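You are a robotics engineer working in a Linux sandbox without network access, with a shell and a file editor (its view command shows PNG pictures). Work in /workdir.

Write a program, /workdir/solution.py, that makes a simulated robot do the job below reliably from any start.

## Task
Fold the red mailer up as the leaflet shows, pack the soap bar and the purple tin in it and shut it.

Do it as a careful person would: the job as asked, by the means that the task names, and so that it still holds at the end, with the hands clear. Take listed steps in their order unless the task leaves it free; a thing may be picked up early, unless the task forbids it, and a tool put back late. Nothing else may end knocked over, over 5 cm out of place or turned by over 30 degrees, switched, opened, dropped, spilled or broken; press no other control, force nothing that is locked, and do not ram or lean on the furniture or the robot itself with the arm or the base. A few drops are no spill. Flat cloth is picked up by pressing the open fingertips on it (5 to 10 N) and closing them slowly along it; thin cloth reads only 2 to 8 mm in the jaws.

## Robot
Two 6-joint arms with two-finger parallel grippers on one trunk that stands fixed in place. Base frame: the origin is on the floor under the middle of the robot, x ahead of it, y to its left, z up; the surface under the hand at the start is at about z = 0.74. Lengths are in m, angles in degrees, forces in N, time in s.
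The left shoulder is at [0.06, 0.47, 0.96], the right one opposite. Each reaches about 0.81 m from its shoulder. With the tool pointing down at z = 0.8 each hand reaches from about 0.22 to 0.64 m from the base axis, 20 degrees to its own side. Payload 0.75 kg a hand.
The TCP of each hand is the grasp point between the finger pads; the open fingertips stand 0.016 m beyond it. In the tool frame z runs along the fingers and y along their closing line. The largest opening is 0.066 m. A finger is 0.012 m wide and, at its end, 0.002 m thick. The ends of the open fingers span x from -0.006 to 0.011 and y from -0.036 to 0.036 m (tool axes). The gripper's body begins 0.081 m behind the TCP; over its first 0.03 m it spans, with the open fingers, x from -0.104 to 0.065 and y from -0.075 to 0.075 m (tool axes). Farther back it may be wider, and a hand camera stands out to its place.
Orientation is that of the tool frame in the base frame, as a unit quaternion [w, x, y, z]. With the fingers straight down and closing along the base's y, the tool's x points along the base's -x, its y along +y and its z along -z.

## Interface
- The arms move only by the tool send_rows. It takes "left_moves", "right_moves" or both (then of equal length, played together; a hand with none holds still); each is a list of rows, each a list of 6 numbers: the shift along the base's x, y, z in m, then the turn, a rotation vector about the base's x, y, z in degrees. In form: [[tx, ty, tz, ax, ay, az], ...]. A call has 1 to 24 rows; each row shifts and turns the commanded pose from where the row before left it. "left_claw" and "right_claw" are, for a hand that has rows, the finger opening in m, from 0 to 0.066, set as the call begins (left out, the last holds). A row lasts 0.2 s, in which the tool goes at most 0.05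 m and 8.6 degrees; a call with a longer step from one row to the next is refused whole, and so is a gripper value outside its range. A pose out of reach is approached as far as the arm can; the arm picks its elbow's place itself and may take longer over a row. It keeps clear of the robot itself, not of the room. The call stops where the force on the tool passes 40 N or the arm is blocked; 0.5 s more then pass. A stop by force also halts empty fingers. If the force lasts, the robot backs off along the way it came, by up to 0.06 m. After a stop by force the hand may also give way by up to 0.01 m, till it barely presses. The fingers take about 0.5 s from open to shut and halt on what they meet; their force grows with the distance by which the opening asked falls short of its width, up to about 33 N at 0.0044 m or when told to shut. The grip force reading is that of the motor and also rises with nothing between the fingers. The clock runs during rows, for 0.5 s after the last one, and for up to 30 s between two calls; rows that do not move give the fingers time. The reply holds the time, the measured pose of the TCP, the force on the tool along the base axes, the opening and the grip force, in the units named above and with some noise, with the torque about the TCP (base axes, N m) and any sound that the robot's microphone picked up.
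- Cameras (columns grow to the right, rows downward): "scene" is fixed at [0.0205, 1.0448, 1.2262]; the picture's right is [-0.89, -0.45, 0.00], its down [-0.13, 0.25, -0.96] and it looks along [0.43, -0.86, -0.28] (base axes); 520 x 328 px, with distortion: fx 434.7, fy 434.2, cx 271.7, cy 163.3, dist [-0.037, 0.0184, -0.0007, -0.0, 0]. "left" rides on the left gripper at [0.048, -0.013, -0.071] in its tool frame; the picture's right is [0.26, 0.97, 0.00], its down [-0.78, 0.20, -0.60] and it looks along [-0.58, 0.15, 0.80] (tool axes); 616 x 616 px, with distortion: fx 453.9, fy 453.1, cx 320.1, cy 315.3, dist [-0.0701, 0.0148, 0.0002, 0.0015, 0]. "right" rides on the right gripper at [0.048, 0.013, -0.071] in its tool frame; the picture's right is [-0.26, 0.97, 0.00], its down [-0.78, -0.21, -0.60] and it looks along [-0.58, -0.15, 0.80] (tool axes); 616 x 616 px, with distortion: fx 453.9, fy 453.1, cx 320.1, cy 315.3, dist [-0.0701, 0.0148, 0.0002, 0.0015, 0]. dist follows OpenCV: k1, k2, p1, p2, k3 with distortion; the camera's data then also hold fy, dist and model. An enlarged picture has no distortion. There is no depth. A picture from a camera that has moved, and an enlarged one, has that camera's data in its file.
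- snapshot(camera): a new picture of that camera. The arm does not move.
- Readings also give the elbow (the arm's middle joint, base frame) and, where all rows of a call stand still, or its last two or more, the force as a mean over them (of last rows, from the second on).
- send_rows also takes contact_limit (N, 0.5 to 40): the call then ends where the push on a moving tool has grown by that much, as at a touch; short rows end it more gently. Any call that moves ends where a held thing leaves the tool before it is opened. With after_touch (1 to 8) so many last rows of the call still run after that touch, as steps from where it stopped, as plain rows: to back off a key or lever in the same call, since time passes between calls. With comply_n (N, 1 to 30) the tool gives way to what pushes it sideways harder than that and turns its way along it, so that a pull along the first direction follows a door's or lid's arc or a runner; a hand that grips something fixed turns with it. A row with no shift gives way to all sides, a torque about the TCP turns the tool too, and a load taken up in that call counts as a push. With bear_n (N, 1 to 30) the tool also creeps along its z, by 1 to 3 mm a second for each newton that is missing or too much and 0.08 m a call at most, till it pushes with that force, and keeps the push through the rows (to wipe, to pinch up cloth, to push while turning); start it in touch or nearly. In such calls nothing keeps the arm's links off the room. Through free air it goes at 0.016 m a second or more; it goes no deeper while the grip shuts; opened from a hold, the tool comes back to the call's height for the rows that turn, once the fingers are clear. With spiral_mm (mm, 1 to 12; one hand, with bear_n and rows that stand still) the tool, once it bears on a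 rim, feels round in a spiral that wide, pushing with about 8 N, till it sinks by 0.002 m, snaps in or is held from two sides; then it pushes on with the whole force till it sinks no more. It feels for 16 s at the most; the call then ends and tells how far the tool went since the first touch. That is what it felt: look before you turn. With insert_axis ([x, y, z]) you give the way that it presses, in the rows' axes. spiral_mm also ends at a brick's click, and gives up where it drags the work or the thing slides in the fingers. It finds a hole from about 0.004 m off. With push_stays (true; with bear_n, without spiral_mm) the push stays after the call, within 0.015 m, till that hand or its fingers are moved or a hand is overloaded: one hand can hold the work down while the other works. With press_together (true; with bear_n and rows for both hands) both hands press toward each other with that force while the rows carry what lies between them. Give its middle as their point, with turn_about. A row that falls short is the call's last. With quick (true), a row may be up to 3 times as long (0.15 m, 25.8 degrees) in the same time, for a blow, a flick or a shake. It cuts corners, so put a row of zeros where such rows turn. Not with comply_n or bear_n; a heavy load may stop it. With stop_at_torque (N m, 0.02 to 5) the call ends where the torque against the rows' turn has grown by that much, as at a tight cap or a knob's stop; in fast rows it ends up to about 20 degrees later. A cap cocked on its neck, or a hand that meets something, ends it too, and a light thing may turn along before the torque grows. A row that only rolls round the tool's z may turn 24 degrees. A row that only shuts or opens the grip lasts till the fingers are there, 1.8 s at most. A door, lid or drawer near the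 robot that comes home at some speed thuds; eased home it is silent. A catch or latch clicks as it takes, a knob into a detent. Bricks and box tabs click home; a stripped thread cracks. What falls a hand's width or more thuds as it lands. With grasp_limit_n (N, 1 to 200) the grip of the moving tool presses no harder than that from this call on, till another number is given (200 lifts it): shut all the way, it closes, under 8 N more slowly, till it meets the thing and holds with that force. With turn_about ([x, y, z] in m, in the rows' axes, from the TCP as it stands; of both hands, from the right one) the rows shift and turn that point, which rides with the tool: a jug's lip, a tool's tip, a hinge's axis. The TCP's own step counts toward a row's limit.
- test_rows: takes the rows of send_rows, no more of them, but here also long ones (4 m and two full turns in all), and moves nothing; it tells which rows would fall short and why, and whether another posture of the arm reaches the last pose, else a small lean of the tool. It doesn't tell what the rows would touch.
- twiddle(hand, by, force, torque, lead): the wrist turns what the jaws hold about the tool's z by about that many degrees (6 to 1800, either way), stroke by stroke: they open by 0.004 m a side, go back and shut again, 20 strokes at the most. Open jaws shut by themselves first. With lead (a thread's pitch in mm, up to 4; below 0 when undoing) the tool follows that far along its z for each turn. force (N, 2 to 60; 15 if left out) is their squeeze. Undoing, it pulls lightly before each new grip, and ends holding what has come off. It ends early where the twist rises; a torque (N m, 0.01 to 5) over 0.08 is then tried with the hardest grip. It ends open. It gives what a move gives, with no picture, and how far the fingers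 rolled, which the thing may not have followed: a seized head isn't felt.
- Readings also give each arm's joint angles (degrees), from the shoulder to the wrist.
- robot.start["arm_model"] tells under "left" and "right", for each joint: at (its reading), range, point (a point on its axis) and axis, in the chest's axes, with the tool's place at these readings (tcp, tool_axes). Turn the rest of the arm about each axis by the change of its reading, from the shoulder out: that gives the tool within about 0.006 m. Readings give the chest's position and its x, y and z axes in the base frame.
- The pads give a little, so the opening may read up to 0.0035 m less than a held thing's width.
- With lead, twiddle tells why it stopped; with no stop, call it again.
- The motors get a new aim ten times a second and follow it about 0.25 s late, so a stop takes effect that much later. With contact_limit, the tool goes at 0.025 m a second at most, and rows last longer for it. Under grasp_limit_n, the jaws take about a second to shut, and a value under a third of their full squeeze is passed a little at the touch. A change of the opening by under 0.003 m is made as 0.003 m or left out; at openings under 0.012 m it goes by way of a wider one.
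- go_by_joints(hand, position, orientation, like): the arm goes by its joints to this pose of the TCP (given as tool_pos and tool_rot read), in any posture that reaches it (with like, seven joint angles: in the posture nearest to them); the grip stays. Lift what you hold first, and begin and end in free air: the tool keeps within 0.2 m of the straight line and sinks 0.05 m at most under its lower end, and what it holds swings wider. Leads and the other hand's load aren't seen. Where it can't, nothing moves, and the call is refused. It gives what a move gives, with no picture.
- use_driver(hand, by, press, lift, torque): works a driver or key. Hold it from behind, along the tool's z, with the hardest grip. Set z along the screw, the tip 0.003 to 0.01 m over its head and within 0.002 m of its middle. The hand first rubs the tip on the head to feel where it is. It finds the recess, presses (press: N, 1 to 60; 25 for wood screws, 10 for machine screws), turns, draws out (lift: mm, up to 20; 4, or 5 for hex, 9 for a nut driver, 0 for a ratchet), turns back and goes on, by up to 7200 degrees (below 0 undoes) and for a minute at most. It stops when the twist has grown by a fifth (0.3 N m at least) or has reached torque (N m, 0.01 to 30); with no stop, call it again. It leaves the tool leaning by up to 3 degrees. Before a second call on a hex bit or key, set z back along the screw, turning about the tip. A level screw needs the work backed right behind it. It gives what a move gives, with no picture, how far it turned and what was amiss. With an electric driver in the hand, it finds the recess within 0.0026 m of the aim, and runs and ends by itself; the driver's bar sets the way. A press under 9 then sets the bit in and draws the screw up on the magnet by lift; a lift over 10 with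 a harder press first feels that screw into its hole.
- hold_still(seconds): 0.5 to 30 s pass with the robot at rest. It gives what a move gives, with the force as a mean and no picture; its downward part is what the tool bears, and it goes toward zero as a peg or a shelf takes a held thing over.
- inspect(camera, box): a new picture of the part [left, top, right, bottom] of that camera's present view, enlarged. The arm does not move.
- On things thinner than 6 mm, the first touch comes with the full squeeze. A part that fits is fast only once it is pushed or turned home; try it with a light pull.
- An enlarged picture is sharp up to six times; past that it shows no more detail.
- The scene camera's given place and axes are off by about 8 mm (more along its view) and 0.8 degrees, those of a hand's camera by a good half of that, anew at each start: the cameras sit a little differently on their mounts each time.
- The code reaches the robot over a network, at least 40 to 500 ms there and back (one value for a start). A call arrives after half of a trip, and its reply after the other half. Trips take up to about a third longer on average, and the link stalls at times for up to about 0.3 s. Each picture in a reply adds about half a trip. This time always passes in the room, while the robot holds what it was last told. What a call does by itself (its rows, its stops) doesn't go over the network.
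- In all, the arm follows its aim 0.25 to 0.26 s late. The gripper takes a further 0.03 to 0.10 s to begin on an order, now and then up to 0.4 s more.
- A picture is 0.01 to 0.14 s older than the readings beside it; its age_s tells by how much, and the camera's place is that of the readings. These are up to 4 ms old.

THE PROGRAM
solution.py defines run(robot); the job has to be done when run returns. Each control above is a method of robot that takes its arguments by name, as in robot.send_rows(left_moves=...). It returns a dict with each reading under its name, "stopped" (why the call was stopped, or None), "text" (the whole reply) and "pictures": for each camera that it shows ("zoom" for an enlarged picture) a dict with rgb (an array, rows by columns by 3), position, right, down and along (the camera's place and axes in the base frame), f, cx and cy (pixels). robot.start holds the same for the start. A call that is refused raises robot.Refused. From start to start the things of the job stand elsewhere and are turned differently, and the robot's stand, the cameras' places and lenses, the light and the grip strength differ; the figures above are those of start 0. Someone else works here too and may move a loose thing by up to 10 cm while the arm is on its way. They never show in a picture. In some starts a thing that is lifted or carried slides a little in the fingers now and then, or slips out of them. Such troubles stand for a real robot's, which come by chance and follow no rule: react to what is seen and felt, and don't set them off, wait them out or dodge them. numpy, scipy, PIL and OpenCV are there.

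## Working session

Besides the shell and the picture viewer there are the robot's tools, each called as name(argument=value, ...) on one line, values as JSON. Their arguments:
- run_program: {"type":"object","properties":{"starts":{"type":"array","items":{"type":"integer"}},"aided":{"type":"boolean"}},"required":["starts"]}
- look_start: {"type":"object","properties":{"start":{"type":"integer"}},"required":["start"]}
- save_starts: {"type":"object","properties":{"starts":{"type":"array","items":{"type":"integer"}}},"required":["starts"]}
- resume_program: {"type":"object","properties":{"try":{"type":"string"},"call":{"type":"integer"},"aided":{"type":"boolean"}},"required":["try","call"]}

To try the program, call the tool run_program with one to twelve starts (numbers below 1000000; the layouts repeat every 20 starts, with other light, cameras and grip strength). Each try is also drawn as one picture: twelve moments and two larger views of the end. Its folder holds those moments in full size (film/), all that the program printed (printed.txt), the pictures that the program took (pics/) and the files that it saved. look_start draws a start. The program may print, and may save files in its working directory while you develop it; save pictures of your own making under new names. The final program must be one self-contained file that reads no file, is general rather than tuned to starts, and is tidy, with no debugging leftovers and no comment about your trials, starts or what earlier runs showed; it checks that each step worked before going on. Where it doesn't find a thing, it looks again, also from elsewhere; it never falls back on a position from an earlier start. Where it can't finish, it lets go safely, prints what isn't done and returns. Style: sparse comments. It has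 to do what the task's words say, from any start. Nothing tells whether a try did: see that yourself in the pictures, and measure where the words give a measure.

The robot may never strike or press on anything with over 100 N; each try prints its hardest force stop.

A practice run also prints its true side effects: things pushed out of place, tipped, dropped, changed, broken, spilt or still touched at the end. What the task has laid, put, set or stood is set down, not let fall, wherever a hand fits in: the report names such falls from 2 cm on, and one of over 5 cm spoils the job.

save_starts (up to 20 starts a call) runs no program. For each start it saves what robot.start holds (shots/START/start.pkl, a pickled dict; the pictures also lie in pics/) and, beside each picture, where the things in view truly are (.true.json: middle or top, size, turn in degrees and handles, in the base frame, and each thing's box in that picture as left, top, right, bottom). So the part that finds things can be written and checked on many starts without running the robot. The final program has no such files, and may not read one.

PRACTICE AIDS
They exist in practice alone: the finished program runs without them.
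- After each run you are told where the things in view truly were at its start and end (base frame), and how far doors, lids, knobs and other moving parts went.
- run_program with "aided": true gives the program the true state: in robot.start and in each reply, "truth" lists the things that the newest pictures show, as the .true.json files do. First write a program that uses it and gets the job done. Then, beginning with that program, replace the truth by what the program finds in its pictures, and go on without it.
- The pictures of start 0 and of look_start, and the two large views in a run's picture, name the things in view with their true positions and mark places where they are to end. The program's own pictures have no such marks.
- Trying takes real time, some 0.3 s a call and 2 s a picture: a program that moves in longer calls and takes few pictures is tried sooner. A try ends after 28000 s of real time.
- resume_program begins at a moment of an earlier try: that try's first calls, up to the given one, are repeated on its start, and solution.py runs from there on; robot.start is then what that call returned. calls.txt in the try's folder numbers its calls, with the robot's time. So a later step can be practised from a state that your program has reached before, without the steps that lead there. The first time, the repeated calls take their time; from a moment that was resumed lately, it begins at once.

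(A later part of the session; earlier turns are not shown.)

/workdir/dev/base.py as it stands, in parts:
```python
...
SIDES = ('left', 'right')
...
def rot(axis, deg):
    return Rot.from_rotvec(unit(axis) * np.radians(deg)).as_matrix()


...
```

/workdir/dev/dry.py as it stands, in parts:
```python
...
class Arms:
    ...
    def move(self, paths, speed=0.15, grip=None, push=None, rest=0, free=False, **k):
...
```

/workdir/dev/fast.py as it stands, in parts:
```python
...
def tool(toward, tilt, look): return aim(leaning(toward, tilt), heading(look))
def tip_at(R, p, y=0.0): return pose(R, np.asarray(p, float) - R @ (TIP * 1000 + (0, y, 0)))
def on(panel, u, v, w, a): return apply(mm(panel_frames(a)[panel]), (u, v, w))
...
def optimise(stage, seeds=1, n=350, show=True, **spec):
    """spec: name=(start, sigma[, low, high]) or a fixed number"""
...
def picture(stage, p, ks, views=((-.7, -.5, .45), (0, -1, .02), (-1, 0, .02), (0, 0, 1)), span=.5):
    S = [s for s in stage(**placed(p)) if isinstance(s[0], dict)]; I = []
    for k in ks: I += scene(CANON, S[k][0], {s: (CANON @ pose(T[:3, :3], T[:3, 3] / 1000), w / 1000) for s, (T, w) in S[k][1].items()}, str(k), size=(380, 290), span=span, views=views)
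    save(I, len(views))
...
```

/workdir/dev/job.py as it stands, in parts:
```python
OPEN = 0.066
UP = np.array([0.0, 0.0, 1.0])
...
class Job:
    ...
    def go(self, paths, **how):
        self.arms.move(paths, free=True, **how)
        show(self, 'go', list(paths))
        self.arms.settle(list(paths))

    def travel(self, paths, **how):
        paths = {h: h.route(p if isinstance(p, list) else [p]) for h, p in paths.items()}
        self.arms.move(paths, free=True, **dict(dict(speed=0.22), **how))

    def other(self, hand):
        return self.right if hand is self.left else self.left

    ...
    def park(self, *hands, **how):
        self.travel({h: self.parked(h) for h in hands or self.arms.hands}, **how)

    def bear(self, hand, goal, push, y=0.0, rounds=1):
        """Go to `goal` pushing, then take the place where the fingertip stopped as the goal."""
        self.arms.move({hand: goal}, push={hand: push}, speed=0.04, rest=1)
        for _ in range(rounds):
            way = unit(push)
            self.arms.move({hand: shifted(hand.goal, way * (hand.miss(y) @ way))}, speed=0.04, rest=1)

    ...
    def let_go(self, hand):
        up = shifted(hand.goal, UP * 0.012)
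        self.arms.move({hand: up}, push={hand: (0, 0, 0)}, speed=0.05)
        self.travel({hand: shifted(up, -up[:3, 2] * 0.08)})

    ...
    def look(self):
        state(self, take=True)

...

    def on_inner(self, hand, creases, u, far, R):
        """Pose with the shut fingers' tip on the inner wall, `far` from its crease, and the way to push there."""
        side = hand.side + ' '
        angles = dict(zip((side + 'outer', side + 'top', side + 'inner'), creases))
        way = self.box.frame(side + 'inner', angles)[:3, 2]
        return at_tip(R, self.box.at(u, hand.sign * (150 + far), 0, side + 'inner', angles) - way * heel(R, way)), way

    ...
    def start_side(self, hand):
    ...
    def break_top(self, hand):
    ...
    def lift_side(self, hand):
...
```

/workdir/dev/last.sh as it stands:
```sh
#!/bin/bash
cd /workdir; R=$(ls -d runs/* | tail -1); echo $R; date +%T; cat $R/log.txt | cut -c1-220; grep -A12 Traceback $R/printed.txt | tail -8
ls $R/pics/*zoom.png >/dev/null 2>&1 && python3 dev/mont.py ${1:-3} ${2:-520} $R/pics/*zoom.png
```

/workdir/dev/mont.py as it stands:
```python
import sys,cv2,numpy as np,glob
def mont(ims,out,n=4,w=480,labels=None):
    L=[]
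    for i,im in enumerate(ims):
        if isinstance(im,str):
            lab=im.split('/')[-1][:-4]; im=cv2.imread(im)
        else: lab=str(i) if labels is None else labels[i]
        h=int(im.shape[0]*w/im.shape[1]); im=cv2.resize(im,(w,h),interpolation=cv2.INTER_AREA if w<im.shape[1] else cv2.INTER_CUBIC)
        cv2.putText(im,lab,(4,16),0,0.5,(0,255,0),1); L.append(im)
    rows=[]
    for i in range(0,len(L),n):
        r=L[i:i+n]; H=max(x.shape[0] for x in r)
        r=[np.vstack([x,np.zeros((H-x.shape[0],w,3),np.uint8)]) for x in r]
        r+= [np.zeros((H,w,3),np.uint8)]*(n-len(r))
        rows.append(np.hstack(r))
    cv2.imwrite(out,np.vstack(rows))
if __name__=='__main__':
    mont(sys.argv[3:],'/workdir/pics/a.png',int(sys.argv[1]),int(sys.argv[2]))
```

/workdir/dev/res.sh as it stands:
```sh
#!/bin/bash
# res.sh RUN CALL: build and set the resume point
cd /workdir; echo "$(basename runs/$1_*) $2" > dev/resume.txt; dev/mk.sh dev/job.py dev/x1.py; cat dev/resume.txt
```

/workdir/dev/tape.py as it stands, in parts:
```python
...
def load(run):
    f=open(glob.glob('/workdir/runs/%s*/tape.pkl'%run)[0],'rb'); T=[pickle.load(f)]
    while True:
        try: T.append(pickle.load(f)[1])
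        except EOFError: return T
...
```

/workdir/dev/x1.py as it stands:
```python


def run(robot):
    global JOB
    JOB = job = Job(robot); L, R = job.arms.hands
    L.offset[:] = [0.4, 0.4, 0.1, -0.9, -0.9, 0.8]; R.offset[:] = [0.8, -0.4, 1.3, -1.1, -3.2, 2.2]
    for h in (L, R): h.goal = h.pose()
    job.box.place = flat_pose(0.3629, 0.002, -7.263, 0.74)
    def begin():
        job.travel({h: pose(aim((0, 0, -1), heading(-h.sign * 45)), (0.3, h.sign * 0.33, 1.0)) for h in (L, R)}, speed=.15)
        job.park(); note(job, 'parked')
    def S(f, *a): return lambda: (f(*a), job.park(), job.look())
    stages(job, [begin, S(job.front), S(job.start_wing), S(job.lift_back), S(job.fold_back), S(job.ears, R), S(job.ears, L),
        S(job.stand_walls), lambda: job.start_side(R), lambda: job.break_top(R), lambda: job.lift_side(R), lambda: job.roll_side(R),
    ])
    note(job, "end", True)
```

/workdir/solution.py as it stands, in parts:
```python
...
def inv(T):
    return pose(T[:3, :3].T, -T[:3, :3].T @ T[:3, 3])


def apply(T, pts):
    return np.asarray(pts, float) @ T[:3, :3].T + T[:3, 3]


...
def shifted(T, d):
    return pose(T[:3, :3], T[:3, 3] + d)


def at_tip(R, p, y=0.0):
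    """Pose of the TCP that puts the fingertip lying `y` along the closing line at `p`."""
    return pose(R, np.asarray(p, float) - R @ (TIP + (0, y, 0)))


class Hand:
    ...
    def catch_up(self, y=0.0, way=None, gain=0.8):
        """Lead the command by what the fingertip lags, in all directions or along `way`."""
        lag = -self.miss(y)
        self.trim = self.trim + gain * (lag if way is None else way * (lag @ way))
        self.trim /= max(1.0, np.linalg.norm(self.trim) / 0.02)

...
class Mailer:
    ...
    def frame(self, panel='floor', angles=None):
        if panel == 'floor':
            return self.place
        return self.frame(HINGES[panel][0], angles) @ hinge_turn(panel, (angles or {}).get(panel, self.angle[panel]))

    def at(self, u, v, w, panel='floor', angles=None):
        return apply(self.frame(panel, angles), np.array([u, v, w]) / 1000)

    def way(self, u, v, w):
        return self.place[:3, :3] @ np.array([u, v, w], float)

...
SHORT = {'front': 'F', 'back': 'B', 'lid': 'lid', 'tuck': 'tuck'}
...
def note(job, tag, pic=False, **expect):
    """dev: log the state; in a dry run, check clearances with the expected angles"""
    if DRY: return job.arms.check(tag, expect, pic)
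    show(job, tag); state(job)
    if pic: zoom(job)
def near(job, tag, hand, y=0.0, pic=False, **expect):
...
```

```bash
cd /workdir; for r in 024 027; do echo == $r; grep -E "at (95|100|120|135|142|144)|off|^[0-9]+:  .*[FB]=13" runs/${r}_start1/log.txt | cut -c1-200 | head -14; done; for r in 014 015; do ls runs/${r}_start1; grep -E "1[34][0-9]" runs/${r}_start1/log.txt | grep -i -E "F=1|front" | cut -c1-200 | head; done; python3 - <<'E'
import json,glob
f=glob.glob('shots/1/pics/*scene*.true.json')[0]
T=json.load(open(f))
T=T if isinstance(T,list) else T.get('things',T)
for t in T:
    if 'mailer' in str(t.get('name')): print(t)
E
```

```text
== 024
33: off | l (26 54 3) e(-2 4 -0) F(-2 2 18) w0.0 | r (-65 25 45) e(1 -1 0) F(2 6 -3) w66.1  
54: at 95 r (-53.6 -22.4 41.7) goal (-53 -22 44) F (-2 6 -4) w66 box (4 -2) 2.0  F=86  
56: at 120 r (-34.2 -21.7 39.0) goal (-35 -22 39) F (-3 2 4) w66 box (4 -2) 2.0  F=112  
58: at 135 r (-24.7 -21.5 33.1) goal (-26 -22 33) F (-2 2 5) w66 box (4 -2) 2.0  F=128  
60: at 142 r (-21.1 -21.4 29.8) goal (-22 -22 29) F (-1 3 5) w66 box (4 -2) 2.0  F=134  
63:       box (0.367 -0.001 0.741) -5.2 moved (5 -2) 2.0 tilt 0 F=136 lFe=-3 rFe=-3 ?lid,tuck,rI,rW
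65: off | l (28 53 3) e(-0 3 -0) F(-3 3 32) w0.0 | r (-17 -52 106) e(2 1 2) F(3 4 -1) w66.1  
== 027
33: off | l (26 54 3) e(-2 4 -0) F(-2 2 18) w0.0 | r (-65 25 45) e(1 -1 0) F(2 6 -3) w66.1  
54: at 95 r (-53.6 -22.4 41.7) goal (-53 -22 44) F (-2 6 -4) w66 box (4 -2) 2.0  F=86  
56: at 120 r (-34.2 -21.7 39.0) goal (-35 -22 39) F (-3 2 4) w66 box (4 -2) 2.0  F=112  
58: at 135 r (-24.7 -21.5 33.1) goal (-26 -22 33) F (-2 2 5) w66 box (4 -2) 2.0  F=128  
60: at 142 r (-21.1 -21.4 29.8) goal (-22 -22 29) F (-1 3 5) w66 box (4 -2) 2.0  F=134  
63:       box (0.367 -0.001 0.741) -5.2 moved (5 -2) 2.0 tilt 0 F=136 lFe=-3 rFe=-3 ?lid,tuck,rI,rW
65: off | l (28 53 3) e(-0 3 -0) F(-3 3 32) w0.0 | r (-17 -52 106) e(2 1 2) F(3 4 -1) w66.1  
97: off | l (161 41 1) e(1 1 0) F(-6 6 27) w0.0 | r (162 -76 45) e(-0 -0 2) F(8 6 -1) w66.1  
126: at 100 r (43.5 -78.5 80.0) goal (45 -78 75) F (6 4 -1) w66 box (3 -0) 2.4  F=80 B=103 lid=3 rW=30  
131: off | l (-14 20 3) e(-1 2 0) F(-4 9 28) w0.0 | r (59 -160 103) e(1 0 -1) F(-0 0 -1) w66.1  
151: at 100 r (46.7 -60.6 74.2) goal (47 -62 73) F (2 0 -2) w0 box (0 -0) 0.0  B=100 lid=2 rW=29  
153: at 120 r (21.1 -61.0 66.4) goal (23 -62 67) F (7 3 -1) w0 box (0 -0) 0.0  B=119 lid=2 rW=29  
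155: at 135 r (6.6 -61.3 56.7) goal (7 -62 56) F (6 4 0) w0 box (0 -0) 0.0  B=133 lid=2 rW=29  
157: at 144 r (2.2 -61.6 52.8) goal (-1 -62 48) F (7 2 2) w0 box (-0 -0) -0.3  B=137 lid=4 lBe=-3 rBe=-2 rW=29  
calls.txt
film
film.png
log.txt
pics
printed.txt
solution.py
tape.pkl
59:    box [0.364, -0.014, 0.741] -9.0 tilt 0 F=137 lFe=-4 lBe=1 rFe=-4 ?tuck,lI,rI,rW
calls.txt
film
film.png
log.txt
pics
printed.txt
solution.py
tape.pkl
59:    box [0.364, -0.014, 0.741] -9.0 tilt 0 F=137 lFe=-4 lBe=1 rFe=-4 ?tuck,lI,rI,rW
66:    box [0.364, -0.014, 0.741] -9.0 tilt 0 F=137 lFe=-5 lBe=1 rFe=-5 ?tuck,lT,rI,rW
71:    box [0.364, -0.014, 0.741] -9.0 tilt 0 F=139 lFe=-9 lBe=1 rFe=-9 ?tuck,lT,rI,rW
76:    box [0.365, -0.014, 0.741] -8.0 tilt 0 F=140 lFe=-12 lBe=1 rFe=-12 ?tuck,lT,rI,rW
95:    box [0.363, -0.012, 0.741] -8.0 tilt 0 F=141 lFe=-8 lBe=1 rFe=-8 ?lid,tuck,lT,rW
101:    box [0.365, -0.012, 0.741] -7.0 tilt 0 F=142 lFe=-10 lBe=1 rFe=-10 ?lid,tuck,rI,rW
107:    box [0.367, -0.013, 0.741] -6.0 tilt 0 F=143 lFe=-10 lBe=1 rFe=-10 ?lid,tuck,rI,rW
113:    box [0.369, -0.013, 0.741] -5.0 tilt 0 F=143 lFe=-11 lBe=1 rFe=-10 ?lid,tuck,rI,rW
{'name': 'red mailer', 'centre': [0.363, 0.002, 0.741], 'size': [0.176, 0.108, 0.003], 'yaw': -97.0, 'tilt': 0, 'foot_top_z': [0.74, 0.743], 'box': [205, 219, 281, 266]}
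{'name': 'red mailer inside', 'top': [0.367, 0.001, 0.743], 'size': [0.132, 0.081], 'yaw': -97.0}
{'name': 'red mailer right outer wall', 'centre': [0.348, -0.113, 0.741], 'moves': 'turns', 'axis': [-0.99, 0.13, 0.0], 'pivot': [0.352, -0.086, 0.741], 'now': -0.0, 'shut_open': [90.0, 0.0], 'box': [220, 256, 292, 282]}
{'name': 'red mailer right wall top', 'centre': [0.345, -0.144, 0.741], 'moves': 'turns', 'axis': [-0.99, 0.13, 0.0], 'pivot': [0.345, -0.14, 0.741], 'now': 0.0, 'shut_open': [90.0, 0.0], 'box': [228, 271, 290, 283]}
{'name': 'red mailer right front ear', 'centre': [0.27, -0.096, 0.741], 'handles': [[0.271, -0.114, 0.741]], 'moves': 'turns', 'axis': [-0.99, 0.13, 0.0], 'pivot': [0.271, -0.072, 0.741], 'now': -0.0, 'shut_open': [90.0, 0.0], 'box': [189, 264, 223, 283]}
{'name': 'red mailer right inner wall', 'centre': [0.341, -0.174, 0.741], 'handles': [[0.338, -0.193, 0.741]], 'moves': 'turns', 'axis': [-0.99, 0.13, 0.0], 'pivot': [0.344, -0.147, 0.741], 'now': 0.0, 'shut_open': [90.0, 0.0], 'box': [229, 273, 301, 302]}
{'name': 'red mailer right back ear', 'centre': [0.429, -0.116, 0.741], 'handles': [[0.423, -0.134, 0.741]], 'moves': 'turns', 'axis': [-0.99, 0.13, 0.0], 'pivot': [0.434, -0.093, 0.741], 'now': 0.0, 'shut_open': [90.0, 0.0], 'box': [282, 251, 313, 269]}
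{'name': 'red mailer front wall', 'centre': [0.282, 0.012, 0.741], 'moves': 'turns', 'axis': [0.13, 0.99, 0.0], 'pivot': [0.309, 0.009, 0.741], 'now': 0.0, 'shut_open': [90.0, 0.0], 'box': [178, 225, 220, 270]}
{'name': 'red mailer back wall', 'centre': [0.444, -0.008, 0.741], 'moves': 'turns', 'axis': [-0.13, -0.99, 0.0], 'pivot': [0.417, -0.005, 0.741], 'now': -0.0, 'shut_open': [90.0, 0.0], 'box': [256, 216, 309, 256]}
{'name': 'red mailer right lid wing', 'centre': [0.512, -0.115, 0.741], 'handles': [[0.521, -0.134, 0.741]], 'moves': 'turns', 'axis': [-0.99, 0.13, 0.0], 'pivot': [0.512, -0.095, 0.741], 'now': 0.0, 'shut_open': [90.0, 0.0], 'box': [309, 241, 359, 258]}
{'name': 'red mailer lid', 'centre': [0.523, -0.018, 0.741], 'moves': 'turns', 'axis': [-0.13, -0.99, 0.0], 'pivot': [0.471, -0.012, 0.741], 'now': -0.0, 'shut_open': [90.0, 0.0], 'box': [282, 212, 359, 249]}
{'name': 'red mailer left outer wall', 'centre': [0.378, 0.117, 0.741], 'moves': 'turns', 'axis': [0.99, -0.13, 0.0], 'pivot': [0.374, 0.09, 0.741], 'now': -0.0, 'shut_open': [90.0, 0.0], 'box': [200, 209, 255, 225]}
{'name': 'red mailer left front ear', 'centre': [0.297, 0.12, 0.741], 'handles': [[0.303, 0.137, 0.741]], 'moves': 'turns', 'axis': [0.99, -0.13, 0.0], 'pivot': [0.292, 0.097, 0.741], 'now': -0.0, 'shut_open': [90.0, 0.0], 'box': [179, 217, 204, 229]}
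{'name': 'red mailer left back ear', 'centre': [0.456, 0.1, 0.741], 'handles': [[0.455, 0.118, 0.741]], 'moves': 'turns', 'axis': [0.99, -0.13, 0.0], 'pivot': [0.455, 0.076, 0.741], 'now': 0.0, 'shut_open': [90.0, 0.0], 'box': [251, 209, 279, 219]}
```

```bash
cd /workdir
sed -n '/def lift_side/,/^def run/p' runs/032_start1/solution.py | head -120; sed -n '/checkpoint after stage 7/,/checkpoint after stage 8/p' runs/032_start1/log.txt | cut -c1-200 | grep -v ": go"
```

```text
    def lift_side(self, hand):
        s, side, box = hand.sign, hand.side + ' ', self.box
        self.hold(self.other(hand), -8, -s * 24, box.tool(s * 55, 14, -s * 89))
        edge = self.edge(side + 'inner', -10, s * 202.5, (0, s), lambda a: {side + 'inner': a})
        self.expect = {side[0] + 'I': 1}
        self.prise(hand, edge, box.tool(-s * 90, 7, 0), (7, 20, 40, 62), 9, 2)
        self.withdraw(hand, UP * 0.005 + box.way(0, s * 0.015, 0), 0.02)
        keys = [(20, box.tool(-s * 90, 50, 0)), (90, box.tool(-s * 90, 30, 0))]
        y = s * np.sign(keys[0][1][:, 1] @ box.way(0, 1, 0)) * OPEN / 2
        start = at_tip(keys[0][1], box.at(-10, s * 203, 6), y)
        self.travel({hand: [shifted(hand.goal, box.way(0, s * 0.03, 0)), shifted(start, box.way(0, s * 0.01, 0.03))]})
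        self.go({hand: start})
        note(self, 'beside', True)
        self.arms.move({hand: at_tip(keys[0][1], box.at(-10, s * 160, 8), y)}, push={hand: box.way(0, -s * 1, 0)}, speed=0.04)
        near(self, 'wedge', hand, y, True, **{side[0] + 'O': 10, side[0] + 'I': 30})

        def place(a):
            return at_tip(turned(keys, a), box.at(-10, s * 131, -3, side + 'outer', {side + 'outer': a}), y)
        self.expect = {side[0] + 'O': 1}
        self.swing(hand, place, (10, 18, 50, 80, 94), y, lambda a: box.frame(side + 'outer', {side + 'outer': a})[:3, 2] * a / 45)
        self.arms.wait(5)
        state(self)
        hand.trim = np.zeros(3)
        self.arms.move({hand: [place(70), place(45)]}, push={hand: (0, 0, 0)})
        note(self, 'back', **{side[0] + 'O': 50})
        self.withdraw(hand, box.way(0, s * 0.01, 0), 0.09)
        note(self, 'off', True)

    def roll_side(self, hand):
        s, side, box, arms = hand.sign, hand.side + ' ', self.box, self.arms
        # Angles of the three creases, how far out the upper finger bears, and where the lower one is.
        keys = np.array([(40, 0, 25, 10, 165, 22), (93, 3, 28, 10, 100, 36), (94, 45, 32, 10, 93, 35), (92, 88, 35, 10, 91, 34),
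                         (90, 90, 48, 24, 91, 32), (90, 90, 75, 34, 91, 23)], float)

        def place(t):
            outer, top, inner, far, v, w = (np.interp(t, range(len(keys)), column) for column in keys.T)
            angles = {side + 'outer': outer, side + 'top': top, side + 'inner': inner}
            upper = apply(inv(box.place), box.at(0, s * (150 + far), 0, side + 'inner', angles)) * 1000
            return self.jaws(s, (v, w), (s * upper[1], upper[2])), box.frame(side + 'inner', angles)[:3, 2], angles
        (start, opening), _, _ = place(0)
        self.travel({hand: shifted(start, box.way(0, s * 0.03, 0.03))}, grip={hand: opening})
        self.go({hand: start})
        note(self, 'open', True)
        for t in (0.5, 1, 1.5, 2, 2.5, 3, 3.5, 4, 4.5, 5):
            (goal, opening), way, angles = place(t)
            arms.move({hand: goal}, grip={hand: opening}, push={hand: way * np.interp(t, (0, 1, 1.5, 3, 4), (1, 3, 6, 6, 3)) * (np.abs(UP) if t > 2.7 else 1)}, speed=0.05)
            hand.catch_up(0, gain=0.5)
            near(self, 'roll %.1f' % t, hand, 0, t in (1, 2, 3, 4, 5), **{SHORT[k]: a for k, a in angles.items()})
            if t == 3:
                self.let_go(self.other(hand))
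                self.park(self.other(hand))
                near(self, 'alone', hand)
        for opening in (0.015, 0.008, 0):
            arms.move({}, grip={hand: opening}, rest=4)
            near(self, 'pinch', hand, 0, opening == 0, **{side[0] + 'T': 90, side[0] + 'I': 90})
        arms.move({}, push={hand: -UP * 15}, rest=3)
        near(self, 'down', hand, 0, True)
        hand.trim = np.zeros(3)
        arms.move({}, grip={hand: 0.05}, push={hand: (0, 0, 0)}, rest=3)
        near(self, 'open', hand, 0, True)
        self.travel({hand: shifted(hand.goal, UP * 0.07)})
        note(self, 'off', True)


def run(robot):
319: ==== checkpoint after stage 7
331: over | l (-10 28 2) e(-2 4 -0) F(-6 9 25) w0.0 | r (-11 -177 10) e(-1 -1 -0) F(0 -0 -2) w65.8  
332:       box (0.372 -0.006 0.741) -2.6 moved (1 -0) 0.4 tilt 0 F=81 B=80 lFe=93 lBe=87 rFe=91 rBe=85 ?tuck,lI,rW
335: down r (-11.8 -210.7 -1.1) goal (-10 -208 -1) F (-3 -3 25) w66 box (1 -0) 0.4  F=81 B=80 lFe=93 lBe=87 rFe=91 rBe=85  
337: in r (-11.1 -206.8 -1.1) goal (-10 -201 -2) F (-8 -23 19) w66 box (1 -1) 0.4  F=81 B=80 lFe=93 lBe=87 rFe=91 rBe=85  
339: at 7 r (-10.8 -206.3 0.9) goal (-10 -200 5) F (-1 -15 -2) w66 box (1 -1) 0.4  F=81 B=80 lFe=93 lBe=87 rFe=91 rBe=85  
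341: at 20 r (-10.5 -204.1 15.7) goal (-10 -197 16) F (-4 -17 1) w66 box (1 -1) 0.4  F=81 B=80 lFe=93 lBe=87 rFe=91 rBe=85 rT=8 rI=9 rW=29  
343: at 40 r (-9.4 -184.6 38.3) goal (-10 -188 31) F (-0 -3 0) w66 box (1 -1) 0.5  F=81 B=80 lFe=93 lBe=87 rFe=91 rBe=85 rT=14 rI=40 rW=29  
345: at 62 r (-13.1 -175.2 40.7) goal (-10 -173 43) F (-2 -5 1) w66 box (1 -1) 0.5  F=81 B=80 lFe=93 lBe=87 rFe=91 rBe=85 rO=7 rT=12 rI=43 rW=29  
348:       box (0.373 -0.007 0.741) -2.5 moved (1 -1) 0.5 tilt 0 F=81 B=80 lFe=93 lBe=87 rFe=91 rBe=85 rO=7 rT=12 rI=43 rW=29 ?tuck,lI,lW
349: off | l (-9 28 2) e(-1 4 -0) F(-6 8 28) w0.0 | r (-10 -145 55) e(0 -1 0) F(3 3 -2) w65.8  
350:       box (0.373 -0.007 0.741) -2.5 moved (2 -1) 0.5 tilt 0 F=81 B=80 lFe=93 lBe=87 rFe=91 rBe=85 rO=13 rT=9 rI=36 rW=29 ?tuck,lI,lW
357: beside | l (-9 28 2) e(-1 4 -0) F(-6 7 26) w0.0 | r (-11 -182 32) e(-1 0 1) F(2 1 -3) w65.8  
358:       box (0.373 -0.007 0.741) -2.6 moved (2 -1) 0.4 tilt 0 F=81 B=80 lFe=93 lBe=87 rFe=91 rBe=85 rI=20 ?tuck,lI,rW
361: wedge r (-9.4 -160.2 8.0) goal (-10 -160 8) F (-3 -3 1) w66 box (2 -1) 0.4  F=81 B=80 lFe=93 lBe=87 rFe=91 rBe=85 rO=6 rT=3 rI=24 rW=29  
364: at 18 r (-8.0 -131.3 9.8) goal (-10 -130 10) F (-1 -4 -2) w66 box (2 -1) 0.5  F=81 lFe=93 lBe=87 rFe=91 rBe=85 rO=22 rT=2 rI=21 rW=29  
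366: at 50 r (-8.9 -118.4 32.5) goal (-10 -119 31) F (1 -2 -6) w66 box (2 -1) 0.5  F=81 lFe=93 lBe=87 rFe=91 rBe=85 rO=52 rI=21 rW=29  
368: at 80 r (-9.6 -99.9 44.1) goal (-10 -100 43) F (-2 -4 1) w66 box (2 -1) 0.5  F=81 lFe=93 lBe=87 rFe=91 rBe=87 rO=80 rI=20 rW=29  
370: at 94 r (-9.6 -90.8 45.1) goal (-10 -90 44) F (-2 -6 2) w66 box (2 -1) 0.4  F=80 B=79 lFe=93 lBe=87 rFe=93 rBe=93 rO=91 rI=20 rW=29  
373:       box (0.373 -0.007 0.741) -2.6 moved (2 -1) 0.4 tilt 0 F=80 B=79 lFe=93 rFe=103 rBe=101 rO=92 rI=20 rW=29 ?tuck,lBe,lW
374: back | l (-9 27 2) e(-1 3 -0) F(-5 8 25) w0.0 | r (-10 -97 52) e(-0 0 2) F(1 -0 1) w65.8  
375:       box (0.373 -0.007 0.741) -2.6 moved (2 -1) 0.4 tilt 0 F=80 B=79 lFe=93 lBe=87 rFe=91 rBe=85 rO=51 rI=20 rW=29 ?tuck,lI,lW
377: off | l (-9 27 2) e(-1 3 -0) F(-4 8 27) w0.0 | r (-9 -167 119) e(1 2 2) F(3 1 -2) w65.8  
378:       box (0.373 -0.007 0.741) -2.6 moved (2 -1) 0.4 tilt 0 F=80 B=79 lFe=93 lBe=87 rFe=91 rBe=85 rO=51 rI=20 rW=29 ?tuck,lI,lW
379: ==== checkpoint after stage 8
```

```bash
cd /workdir; cat > dev/o9.py <<'E'
exec(open('/workdir/dev/fast.py').read())
def sided(s, H, A): return {SIDES[s < 0]: A, SIDES[s > 0]: H}
KEYS = np.array([(40, 0, 25, 10, 165, 22), (93, 3, 28, 10, 100, 36), (92, 45, 32, 10, 93, 35), (92, 88, 35, 10, 91, 34), (90, 90, 48, 24, 91, 32), (90, 90, 75, 34, 91, 23)], float)
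def jaws(s, lower, upper, u, p0, p1):
    a, b = np.array([u, s * lower[0], lower[1]]), np.array([u, s * upper[0], upper[1]])
    tilt = np.degrees(np.arctan2(upper[1] - lower[1], lower[0] - upper[0]))
    R = tool(-s * 90, tilt, 0)
    pitch = np.interp(tilt, (0, 60), (p0, p1)) * np.sign(np.cross(R[:, 1], R[:, 2])[0])
    return tip_at(rot(R[:, 1], pitch) @ R, (a + b) / 2), np.linalg.norm(a - b), tilt
def roll(u, p0, p1, ct, S=-1):
    s = S; c, o = 'lr'[s < 0], 'lr'[s > 0]
    for k in KEYS:
        A = dict(F=90, B=90, lFe=90, lBe=90, rFe=90, rBe=90, rW=29); A.update({c + 'O': min(k[0], 90), c + 'T': k[1], c + 'I': k[2]})
        up = on(c + 'I', 0, s * (150 + k[3]), 0, A)
        TA, w, tilt = jaws(s, k[4:], (s * up[1], up[2]), u, p0, p1)
        H = tip_at(tool(s * 90, ct, s * 90), (0, -s * 77, 46)), 28
        if S > 0: A.update(rO=90, rT=90, rI=90)
        yield A, sided(s, H, (TA, w)), {SIDES[s < 0]: {c + n: 't m f' for n in ('O', 'T', 'I', 'Fe', 'Be')}, SIDES[s > 0]: {o + n: 't m' for n in ('Fe', 'Be', 'T', 'O', 'I')}}
P = dict(x=372, y=0, yaw=-2)
for S in (-1, 1):
  p = optimise(roll, 2, 250, u=(-15, 8, -30, 10), p0=(20, 6, 0, 32), p1=(10, 6, 0, 25), ct=(55, 6, 35, 65), S=S, **P)
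  if S < 0: picture(roll, p, (1, 3, 5))
E
time python3 dev/o9.py
```

```text
roll -3.9 S=-1 x=372 y=0 yaw=-2 u=-9 p0=28 p1=1 ct=65 | -1 r block-tuck@5; 1 r rail-rW@3; 3 r q5@4; 3 r q4@1; 6 l rail-lW@0
roll -4.1 S=-1 x=372 y=0 yaw=-2 u=-15 p0=25 p1=0 ct=65 | -3 r f+-F@5; 4 r q4@1; 4 r q5@4; 4 r rail-rW@3; 6 l rail-lW@0
roll -8.5 S=1 x=372 y=0 yaw=-2 u=-1 p0=32 p1=0 ct=65 | -4 r f--rW@0; 1 l q5@4; 1 l block-tuck@5; 4 r q4@0; 5 r q6@0
roll -8.6 S=1 x=372 y=0 yaw=-2 u=-15 p0=24 p1=1 ct=65 | -4 r f--rW@0; -3 l block-lid@5; 3 l q5@4; 4 r q4@0; 5 r q6@0
real	0m19.922s
user	0m18.734s
sys	0m1.093s
```

View /workdir/pics/a.png

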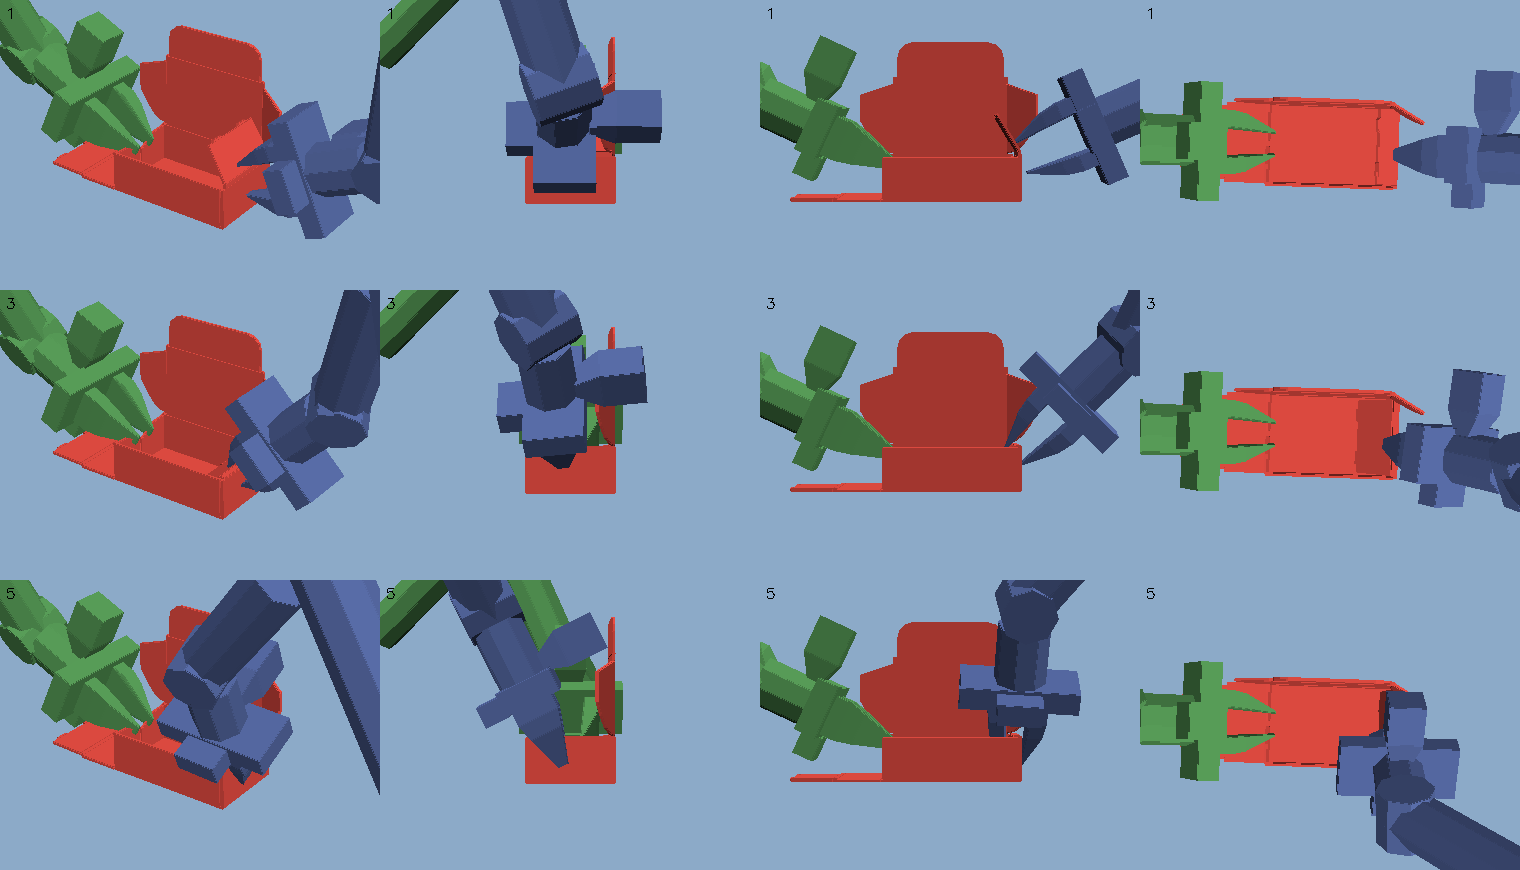

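```bash
cd /workdir; cp dev/job.py dev/job_breaktop.py; python3 - <<'E'
s=open('dev/job.py').read()
head=s[:s.index('    def on_inner(')]
old=open('runs/032_start1/solution.py').read()
lift=old[old.index('    def lift_side(self, hand):'):old.index('    def roll_side(self, hand):')]
new='''    def jaws(self, s, lower, upper, u=-11):
        """Pose and opening that put the two fingertips at these (v, w) beside the side wall `s`."""
        box = self.box
        a, b = box.at(u, s * lower[0], lower[1]), box.at(u, s * upper[0], upper[1])
        tilt = np.degrees(np.arctan2(upper[1] - lower[1], lower[0] - upper[0]))
        R = box.tool(-s * 90, tilt, 0)
        pitch = np.interp(tilt, (0, 60), (26, 1)) * np.sign(np.cross(R[:, 1], R[:, 2]) @ box.way(1, 0, 0))
        return at_tip(rot(R[:, 1], pitch) @ R, (a + b) / 2), np.linalg.norm(a - b)

''' + lift + '''    def clamp(self, hand):
        """Pull the front and back walls upright: both fingers bear on the ears' top edges and close."""
        box, s = self.box, hand.sign
        R = box.tool(-s * 90, 62, -s * 90)
        spot = at_tip(R, box.at(0, s * 76, 59))
        self.travel({hand: shifted(spot, box.way(0, s * 0.03, 0.04))}, grip={hand: OPEN})
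        self.go({hand: shifted(spot, UP * 0.008)})
        near(self, 'over', hand, 0, True)
        self.bear(hand, spot, -UP * 5)
        near(self, 'on', hand)
        for opening, force, level in ((0.056, 7, 56), (0.046, 9, 53), (0.036, 12, 50)):
            self.arms.move({hand: at_tip(R, box.at(0, s * 76, level))}, grip={hand: opening}, push={hand: -UP * force}, rest=2)
            near(self, 'clamp', hand, 0, opening < 0.04, F=90, B=90)

    def roll_side(self, hand):
        s, side, box, arms = hand.sign, hand.side + ' ', self.box, self.arms
        # Angles of the three creases, how far out the upper finger bears, and where the lower one is.
        keys = np.array([(40, 0, 25, 10, 165, 22), (92, 3, 28, 10, 100, 36), (92, 45, 32, 10, 93, 35), (92, 88, 35, 10, 91, 34),
                         (90, 90, 48, 24, 91, 32), (90, 90, 75, 34, 91, 23)], float)

        def place(t):
            outer, top, inner, far, v, w = (np.interp(t, range(len(keys)), column) for column in keys.T)
            angles = {side + 'outer': outer, side + 'top': top, side + 'inner': inner}
            upper = apply(inv(box.place), box.at(0, s * (150 + far), 0, side + 'inner', angles)) * 1000
            return self.jaws(s, (v, w), (s * upper[1], upper[2])), box.frame(side + 'inner', angles)[:3, 2], angles
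        (start, opening), _, _ = place(0)
        self.travel({hand: shifted(start, box.way(0, s * 0.03, 0.03))}, grip={hand: opening})
        self.go({hand: start})
        note(self, 'open', True)
        for t in (0.5, 1, 1.5, 2, 2.5, 3, 3.5, 4, 4.5, 5):
            (goal, opening), way, angles = place(t)
            arms.move({hand: goal}, grip={hand: opening}, push={hand: way * np.interp(t, (0, 1, 1.5, 3, 4), (1, 3, 6, 6, 3)) * (np.abs(UP) if t > 2.7 else 1)}, speed=0.05)
            hand.catch_up(0, gain=0.5)
            near(self, 'roll %.1f' % t, hand, 0, t in (1, 2, 3, 4, 5), **{SHORT[k]: a for k, a in angles.items()})
        for opening in (0.015, 0.008, 0):
            arms.move({}, grip={hand: opening}, rest=4)
            near(self, 'pinch', hand, 0, opening == 0, **{side[0] + 'T': 90, side[0] + 'I': 90})
        if arms.clicks:
            hand.trim = np.zeros(3)
            arms.move({}, grip={hand: 0.03}, push={hand: (0, 0, 0)}, rest=3)
            near(self, 'open', hand, 0, True)
            self.travel({hand: shifted(hand.goal, -hand.goal[:3, 2] * 0.07)})
            self.let_go(self.other(hand))
        note(self, 'off', True)
'''
open('dev/job.py','w').write(head+new)
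x=open('dev/x1.py').read()
x=x.replace("lambda: job.start_side(R), lambda: job.break_top(R), lambda: job.lift_side(R), lambda: job.roll_side(R),","lambda: job.lift_side(R), lambda: (job.let_go(L), job.park(L), job.look(), job.clamp(L)), lambda: job.roll_side(R),")
open('dev/x1.py','w').write(x)
E
python3 dev/dry.py dev/job.py dev/x1.py 9 | cut -c1-230; dev/res.sh 032 379
```

```text
over             l box 6 f-1-lFe@1.0 | q [31, 38, 109, 93, 54, -142]
on               l box -2 f-1-lFe@1.0 | q [31, 39, 109, 94, 54, -143]
clamp            l box -2 f+1-lW@1.0 | q [31, 39, 109, 94, 54, -144]
clamp            l box -3 f-1-lFe@1.0 | q [31, 40, 109, 94, 54, -144]
clamp            l box -4 f-1-lFe@1.0 | q [31, 40, 109, 95, 54, -144]
open             l box -4 f-1-lFe@0.1; r box 9 f+1-rI@1.0 | q [35, 27, 134, 124, 37, -74]
roll 0.5         l box -4 f-1-lFe@0.3; r box -1 f+1-rI@1.0; r table 18 rail-@1.0 | q [32, 35, 130, 124, 56, -77]
roll 1.0         l box -4 f-1-lFe@0.3; r box -2 f+1-rI@0.3; r table 21 rail-@0.3 | q [37, 34, 126, 126, 50, -73]
roll 1.5         l box -4 f-1-lFe@1.0; r box -1 f+1-rI@1.0 | q [39, 33, 125, 124, 44, -69]
roll 2.0         l box -4 f-1-lFe@1.0; r box -1 f+1-rI@1.0 | q [41, 31, 124, 125, 37, -67]
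roll 2.5         l box -4 f-1-lFe@0.5; r box -2 f+1-rI@0.5 | q [45, 29, 123, 124, 26, -63]
roll 3.0         l box -4 f-1-lFe@0.5; r box -2 f+1-rI@0.5 | q [48, 27, 121, 120, 17, -58]
roll 3.5         l box -4 f-1-lFe@0.3; r box -1 f+1-rI@1.0; r q5 6 -@1.0; r dq -71 -@1.0 | q [54, 27, 115, 14, 6, 51]
roll 4.0         l box -4 f-1-lFe@0.3; r box -1 f+1-rI@1.0; r q5 11 -@0.3; r dq -30 -@0.3 | q [59, 30, 107, -29, 23, 94]
roll 4.5         l box -4 f-1-lFe@0.5; r box -2 f+1-rI@0.5 | q [62, 32, 103, -33, 32, 97]
roll 5.0         l box -4 f-1-lFe@0.5; r box -2 f+1-rI@0.5 | q [64, 36, 99, -36, 40, 98]
pinch            l box -4 f-1-lFe@1.0; r box -1 f-1-rO@1.0 | q
pinch            l box -4 f-1-lFe@1.0; r box -5 f-1-rO@1.0 | q
pinch            l box -4 f-1-lFe@1.0; r box -9 f-1-rO@1.0 | q
open             l box -4 f-1-lFe@1.0; r box 4 f+1-F@1.0 | q
off              l box -4 f-1-lFe@0.1; r box 7 f-1-rO@0.1 | q [21, 30, 116, 84, 59, -140]
032_start1 379
```

```bash
cd /workdir; sed -i 's/pitch = np.interp(tilt, (0, 60), (26, 1))/pitch = np.interp(tilt, (0, 12, 34), (26, 19, 0))/' dev/job.py; python3 dev/dry.py dev/job.py dev/x1.py 10 | sed 's/l box -4 f-1-lFe@...; //' | cut -c1-230; dev/res.sh 032 379
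```

```text
open             r box 9 f+1-rI@1.0 | q [32, 28, 131, 110, 39, -64]
roll 0.5         r box -1 f+1-rI@1.0; r table 18 rail-@1.0 | q [32, 35, 130, 122, 56, -76]
roll 1.0         r box -2 f+1-rI@0.3; r table 21 rail-@0.3 | q [37, 35, 125, 123, 50, -71]
roll 1.5         r box -0 f+1-rI@1.0 | q [38, 33, 124, 121, 44, -67]
roll 2.0         r box -0 f+1-rI@1.0 | q [40, 32, 122, 117, 38, -61]
roll 2.5         r box -1 f+1-rI@0.5 | q [42, 30, 120, 106, 30, -48]
roll 3.0         r box -0 f+1-rI@1.0; r dq -15 -@1.0 | q [43, 29, 117, 91, 25, -33]
roll 3.5         r box -0 f+1-rI@0.7; r dq -20 -@1.0 | q [49, 28, 111, 44, 18, 18]
roll 4.0         r box -1 f+1-rI@1.0; r dq -25 -@0.3 | q [57, 30, 106, -17, 24, 81]
roll 4.5         r box -2 f+1-rI@0.5 | q [61, 32, 103, -29, 32, 93]
roll 5.0         r box -2 f+1-rI@0.5 | q [64, 35, 99, -35, 40, 97]
pinch            r box -1 f-1-rO@1.0 | q
pinch            r box -5 f-1-rO@1.0 | q
pinch            r box -9 f-1-rO@1.0 | q
open             r box 4 block-tuck@1.0 | q
off              r box 7 f-1-rO@0.1 | q [21, 30, 116, 84, 59, -140]
032_start1 379
```

resume_program(try="runs/032_start1", call=379, aided=true)

```text
start 1: the program crashed; ended at 502 s after 46 calls; force stops 1, the hardest at 42 N; side effects: gift box left front ear is still touched; gift box left dust is still touched; gift box left back ear is still touched; gift box right inner is still touched; picture: runs/035_start1/film.png
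truly, at the start (base frame, m): red mailer middle [0.363, 0.002, 0.741], turned -97.0 degrees; soap bar middle [0.655, 0.265, 0.749], turned -63.0 degrees; red mailer inside top [0.367, 0.001, 0.743], turned -97.0 degrees; purple tin middle [0.62, -0.215, 0.749], turned 115.0 degrees; red mailer right outer wall middle [0.348, -0.113, 0.741], turned to -0.0 degrees (shut 90.0, open 0.0); red mailer right wall top middle [0.345, -0.144, 0.741], turned to 0.0 degrees (shut 90.0, open 0.0); red mailer right front ear middle [0.27, -0.096, 0.741], turned to -0.0 degrees (shut 90.0, open 0.0); red mailer right inner wall middle [0.341, -0.174, 0.741], turned to 0.0 degrees (shut 90.0, open 0.0); red mailer right back ear middle [0.429, -0.116, 0.741], turned to 0.0 degrees (shut 90.0, open 0.0); red mailer front wall middle [0.282, 0.012, 0.741], turned to 0.0 degrees (shut 90.0, open 0.0); red mailer back wall middle [0.444, -0.008, 0.741], turned to -0.0 degrees (shut 90.0, open 0.0); red mailer right lid wing middle [0.512, -0.115, 0.741], turned to 0.0 degrees (shut 90.0, open 0.0); red mailer lid middle [0.523, -0.018, 0.741], turned to -0.0 degrees (shut 90.0, open 0.0); red mailer left outer wall middle [0.378, 0.117, 0.741], turned to -0.0 degrees (shut 90.0, open 0.0); red mailer left front ear middle [0.297, 0.12, 0.741], turned to -0.0 degrees (shut 90.0, open 0.0); red mailer left back ear middle [0.456, 0.1, 0.741], turned to 0.0 degrees (shut 90.0, open 0.0)
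truly, at the end (base frame, m): red mailer middle [0.379, 0.028, 0.743], turned -97.0 degrees; soap bar middle [0.655, 0.265, 0.749], turned -63.0 degrees; red mailer inside top [0.383, 0.027, 0.744], turned -97.0 degrees; purple tin middle [0.62, -0.215, 0.749], turned 115.0 degrees; red mailer right wall top middle [0.368, -0.059, 0.802], turned to 3.0 degrees (shut 90.0, open 0.0); red mailer right outer wall middle [0.368, -0.06, 0.771], turned to 90.4 degrees (shut 90.0, open 0.0); red mailer right front ear middle [0.339, -0.052, 0.769], turned to 91.7 degrees (shut 90.0, open 0.0); red mailer left front ear middle [0.35, 0.1, 0.768], turned to 135.7 degrees (shut 90.0, open 0.0); red mailer right inner wall middle [0.368, -0.056, 0.832], turned to 2.0 degrees (shut 90.0, open 0.0); red mailer left outer wall middle [0.393, 0.143, 0.741], turned to 0.7 degrees (shut 90.0, open 0.0); red mailer front wall middle [0.325, 0.034, 0.77], turned to 90.9 degrees (shut 90.0, open 0.0); red mailer right lid wing middle [0.408, -0.053, 0.853], turned to 87.0 degrees (shut 90.0, open 0.0); red mailer back wall middle [0.433, 0.021, 0.77], turned to 88.2 degrees (shut 90.0, open 0.0); red mailer left lid wing middle [0.448, 0.118, 0.85], turned to 2.6 degrees (shut 90.0, open 0.0); red mailer lid middle [0.437, 0.022, 0.85], turned to -1.9 degrees (shut 90.0, open 0.0); red mailer left wall top middle [0.397, 0.173, 0.742], turned to 0.5 degrees (shut 90.0, open 0.0)
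truly, parts that move: red mailer right outer wall turns from 90 (shut) to 0 (open) degrees: -0 at the start, -0 to 90.7 on the way, 90.4 at the end; red mailer right wall top turns from 90 (shut) to 0 (open) degrees: 0 at the start, -10.5 to 7.3 on the way, 3 at the end; red mailer right front ear turns from 90 (shut) to 0 (open) degrees: -0 at the start, -0 to 97 on the way, 91.7 at the end; red mailer right inner wall turns from 90 (shut) to 0 (open) degrees: 0 at the start, -25.4 to 20 on the way, 2 at the end; red mailer right back ear turns from 90 (shut) to 0 (open) degrees: 0 at the start, 0 to 96.8 on the way, 90 at the end; red mailer front wall turns from 90 (shut) to 0 (open) degrees: 0 at the start, 0 to 92.5 on the way, 90.9 at the end; red mailer back wall turns from 90 (shut) to 0 (open) degrees: -0 at the start, -0 to 88.4 on the way, 88.2 at the end; red mailer right lid wing turns from 90 (shut) to 0 (open) degrees: 0 at the start, 0 to 93 on the way, 87 at the end
Traceback (most recent call last):
  File "solution.py", line 860, in run
    _run(REC)
    ~~~~^^^^^
  File "solution.py", line 825, in run
    stages(job, [begin, S(job.front), S(job.start_wing), S(job.lift_back), S(job.fold_back), S(job.ears, R), S(job.ears, L),
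    ~~~~~~^^^^^^^^^^^^^^^^^^^^^^^^^^^^^^^^^^^^^^^^^^^^^^^^^^^^^^^^^^^^^^^^^^^^^^^^^^^^^^^^^^^^^^^^^^^^^^^^^^^^^^^^^^^^^^^^^^
  File "solution.py", line 474, in stages
    f()
    ~^^
  File "solution.py", line 826, in <lambda>
    S(job.stand_walls), lambda: job.lift_side(R), lambda: (job.let_go(L), job.park(L), job.look(), job.clamp(L)), lambda: job.roll_side(R),
                                                                                                                          ~~~~~~~~~~~~~^^^
  File "solution.py", line 800, in roll_side
    arms.move({hand: goal}, grip={hand: opening}, push={hand: way * np.interp(t, (0, 1, 1.5, 3, 4), (1, 3, 6, 6, 3)) * (np.abs(UP) if t > 2.7 else 1)}, speed=0.05)
    ~~~~~~~~~^^^^^^^^^^^^^^^^^^^^^^^^^^^^^^^^^^^^^^^^^^^^^^^^^^^^^^^^^^^^^^^^^^^^^^^^^^^^^^^^^^^^^^^^^^^^^^^^^^^^^^^^^^^^^^^^^^^^^^^^^^^^^^^^^^^^^^^^^^^^^^^^^^^^^^
  File "solution.py", line 314, in move
    self.play(plan, dict({h.side + '_claw': float(w) for h, w in grip.items()}, **extra))
    ~~~~~~~~~^^^^^^^^^^^^^^^^^^^^^^^^^^^^^^^^^^^^^^^^^^^^^^^^^^^^^^^^^^^^^^^^^^^^^^^^^^^^
  File "solution.py", line 332, in play
    raise Stopped(why)
<run_path>.Stopped: stopped in row 2 (right hand): the force on the tool passed its limit at 42 N (the readings are from after the stop); the commanded pose is now the measured one
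```

```bash
cd /workdir; dev/last.sh 3 520 | sed 's/ ?.*//; s/ rW=29//' | cut -c1-200 | grep -v ': go' | head -30
```

```text
runs/035_start1
23:16:50
384:       box (0.373 -0.007 0.741) -2.6 moved (2 -1) 0.4 tilt 0 F=80 B=79 rFe=91 rBe=85 rO=51 rI=20
389: over l (-0.2 74.9 66.5) goal (0 76 67) F (2 -2 -2) w66 box (-0 -0) 0.1  F=80 B=79 lFe=93 lBe=87 rO=51 rI=20  
393: on l (-0.1 76.8 57.4) goal (0 76 57) F (-3 1 6) w66 box (-0 -0) 0.1  F=82 B=78 lFe=93 lBe=88 rO=51 rI=20  
395: clamp l (-0.4 76.3 55.4) goal (0 76 56) F (-2 1 8) w55 box (-0 -0) 0.1  F=83 B=78 lFe=93 lBe=89 rO=51 rI=20  
397: clamp l (-0.8 76.2 53.3) goal (0 76 53) F (-3 1 10) w45 box (-0 -0) 0.1  F=84 B=79 lFe=92 lBe=89 rO=51 rI=20  
399: clamp l (-1.6 74.9 50.7) goal (0 76 50) F (-5 2 13) w35 box (-0 -0) 0.0  F=85 B=81 lFe=93 lBe=91 rO=51 rI=20  
400: ==== checkpoint after stage 9
402: open | l (-2 75 51) e(-2 -1 1) F(-3 0 13) w35.0 | r (-10 -154 36) e(1 -1 0) F(-1 -2 2) w36.7  
403:       box (0.373 -0.007 0.741) -2.6 moved (-0 -0) 0.0 tilt 0 F=85 B=81 lFe=93 lBe=91 rFe=91 rBe=85 rO=51 rI=20
406: roll 0.5 r (-10.5 -123.7 47.6) goal (-11 -123 49) F (-2 -3 2) w43 box (-0 -0) -0.1  F=85 lFe=94 lBe=92 rFe=91 rBe=85 rO=70 rT=-2 rI=11 rW=31  
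408: roll 1.0 r (-9.8 -91.2 55.3) goal (-11 -91 54) F (-2 -6 -1) w42 box (1 5) 0.0 tilt 5 F=86 B=82 lFe=106 lBe=103 lO=5 rFe=91 rBe=89 rO=89 rT=-10 rI=-25 rW=35  
411: roll 1.5 r (-12.2 -87.8 49.3) goal (-11 -86 52) F (-1 -5 -2) w39 box (-0 16) -1.0 tilt 2 F=89 B=85 lFe=118 lBe=113 lO=2 rFe=91 rBe=89 rO=86 rT=-8 rI=-20 rW=34  
413: roll 2.0 r (-12.1 -83.7 46.1) goal (-11 -83 50) F (-1 -4 -4) w35 box (-0 25) -1.1  F=92 B=88 lFe=129 lBe=124 rFe=91 rBe=89 rO=84 rT=-6 rI=-18 rW=30  
416: roll 2.5 r (-10.0 -83.0 46.7) goal (-11 -81 46) F (-3 -6 2) w32 box (1 27) -0.6  F=92 B=88 lFe=128 lBe=124 lW=4 rFe=91 rBe=89 rO=84 rT=-5 rI=-12 rW=40  
418: roll 3.0 r (-8.6 -79.5 48.0) goal (-11 -81 43) F (-2 -5 0) w26 box (1 27) -0.6  F=92 B=88 lFe=128 lBe=124 lW=2 rFe=91 rBe=89 rO=86 rT=-5 rI=-11 rW=52  
421: roll 3.5 r (-8.4 -76.5 47.2) goal (-11 -79 40) F (-0 -6 5) w27 box (1 27) -0.6  F=92 B=88 lFe=128 lBe=124 rFe=91 rBe=90 rO=90 rT=-2 rI=-5 rW=73  
423: roll 4.0 r (-7.8 -73.9 52.1) goal (-11 -78 36) F (-8 -18 24) w26 box (2 29) -1.5  F=92 B=88 lFe=130 lBe=125 rFe=97 rBe=97 rO=91 rT=7 rW=93  
  File "solution.py", line 860, in run
    _run(REC)
    ~~~~^^^^^
  File "solution.py", line 825, in run
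    stages(job, [begin, S(job.front), S(job.start_wing), S(job.lift_back), S(job.fold_back), S(job.ears, R), S(job.ears, L),
    ~~~~~~^^^^^^^^^^^^^^^^^^^^^^^^^^^^^^^^^^^^^^^^^^^^^^^^^^^^^^^^^^^^^^^^^^^^^^^^^^^^^^^^^^^^^^^^^^^^^^^^^^^^^^^^^^^^^^^^^^
        S(job.stand_walls), lambda: job.lift_side(R), lambda: (job.let_go(L), job.park(L), job.look(), job.clamp(L)), lambda: job.roll_side(R),
        ^^^^^^^^^^^^^^^^^^^^^^^^^^^^^^^^^^^^^^^^^^^^^^^^^^^^^^^^^^^^^^^^^^^^^^^^^^^^^^^^^^^^^^^^^^^^^^^^^^^^^^^^^^^^^^^^^^^^^^^^^^^^^^^^^^^^^^^
```

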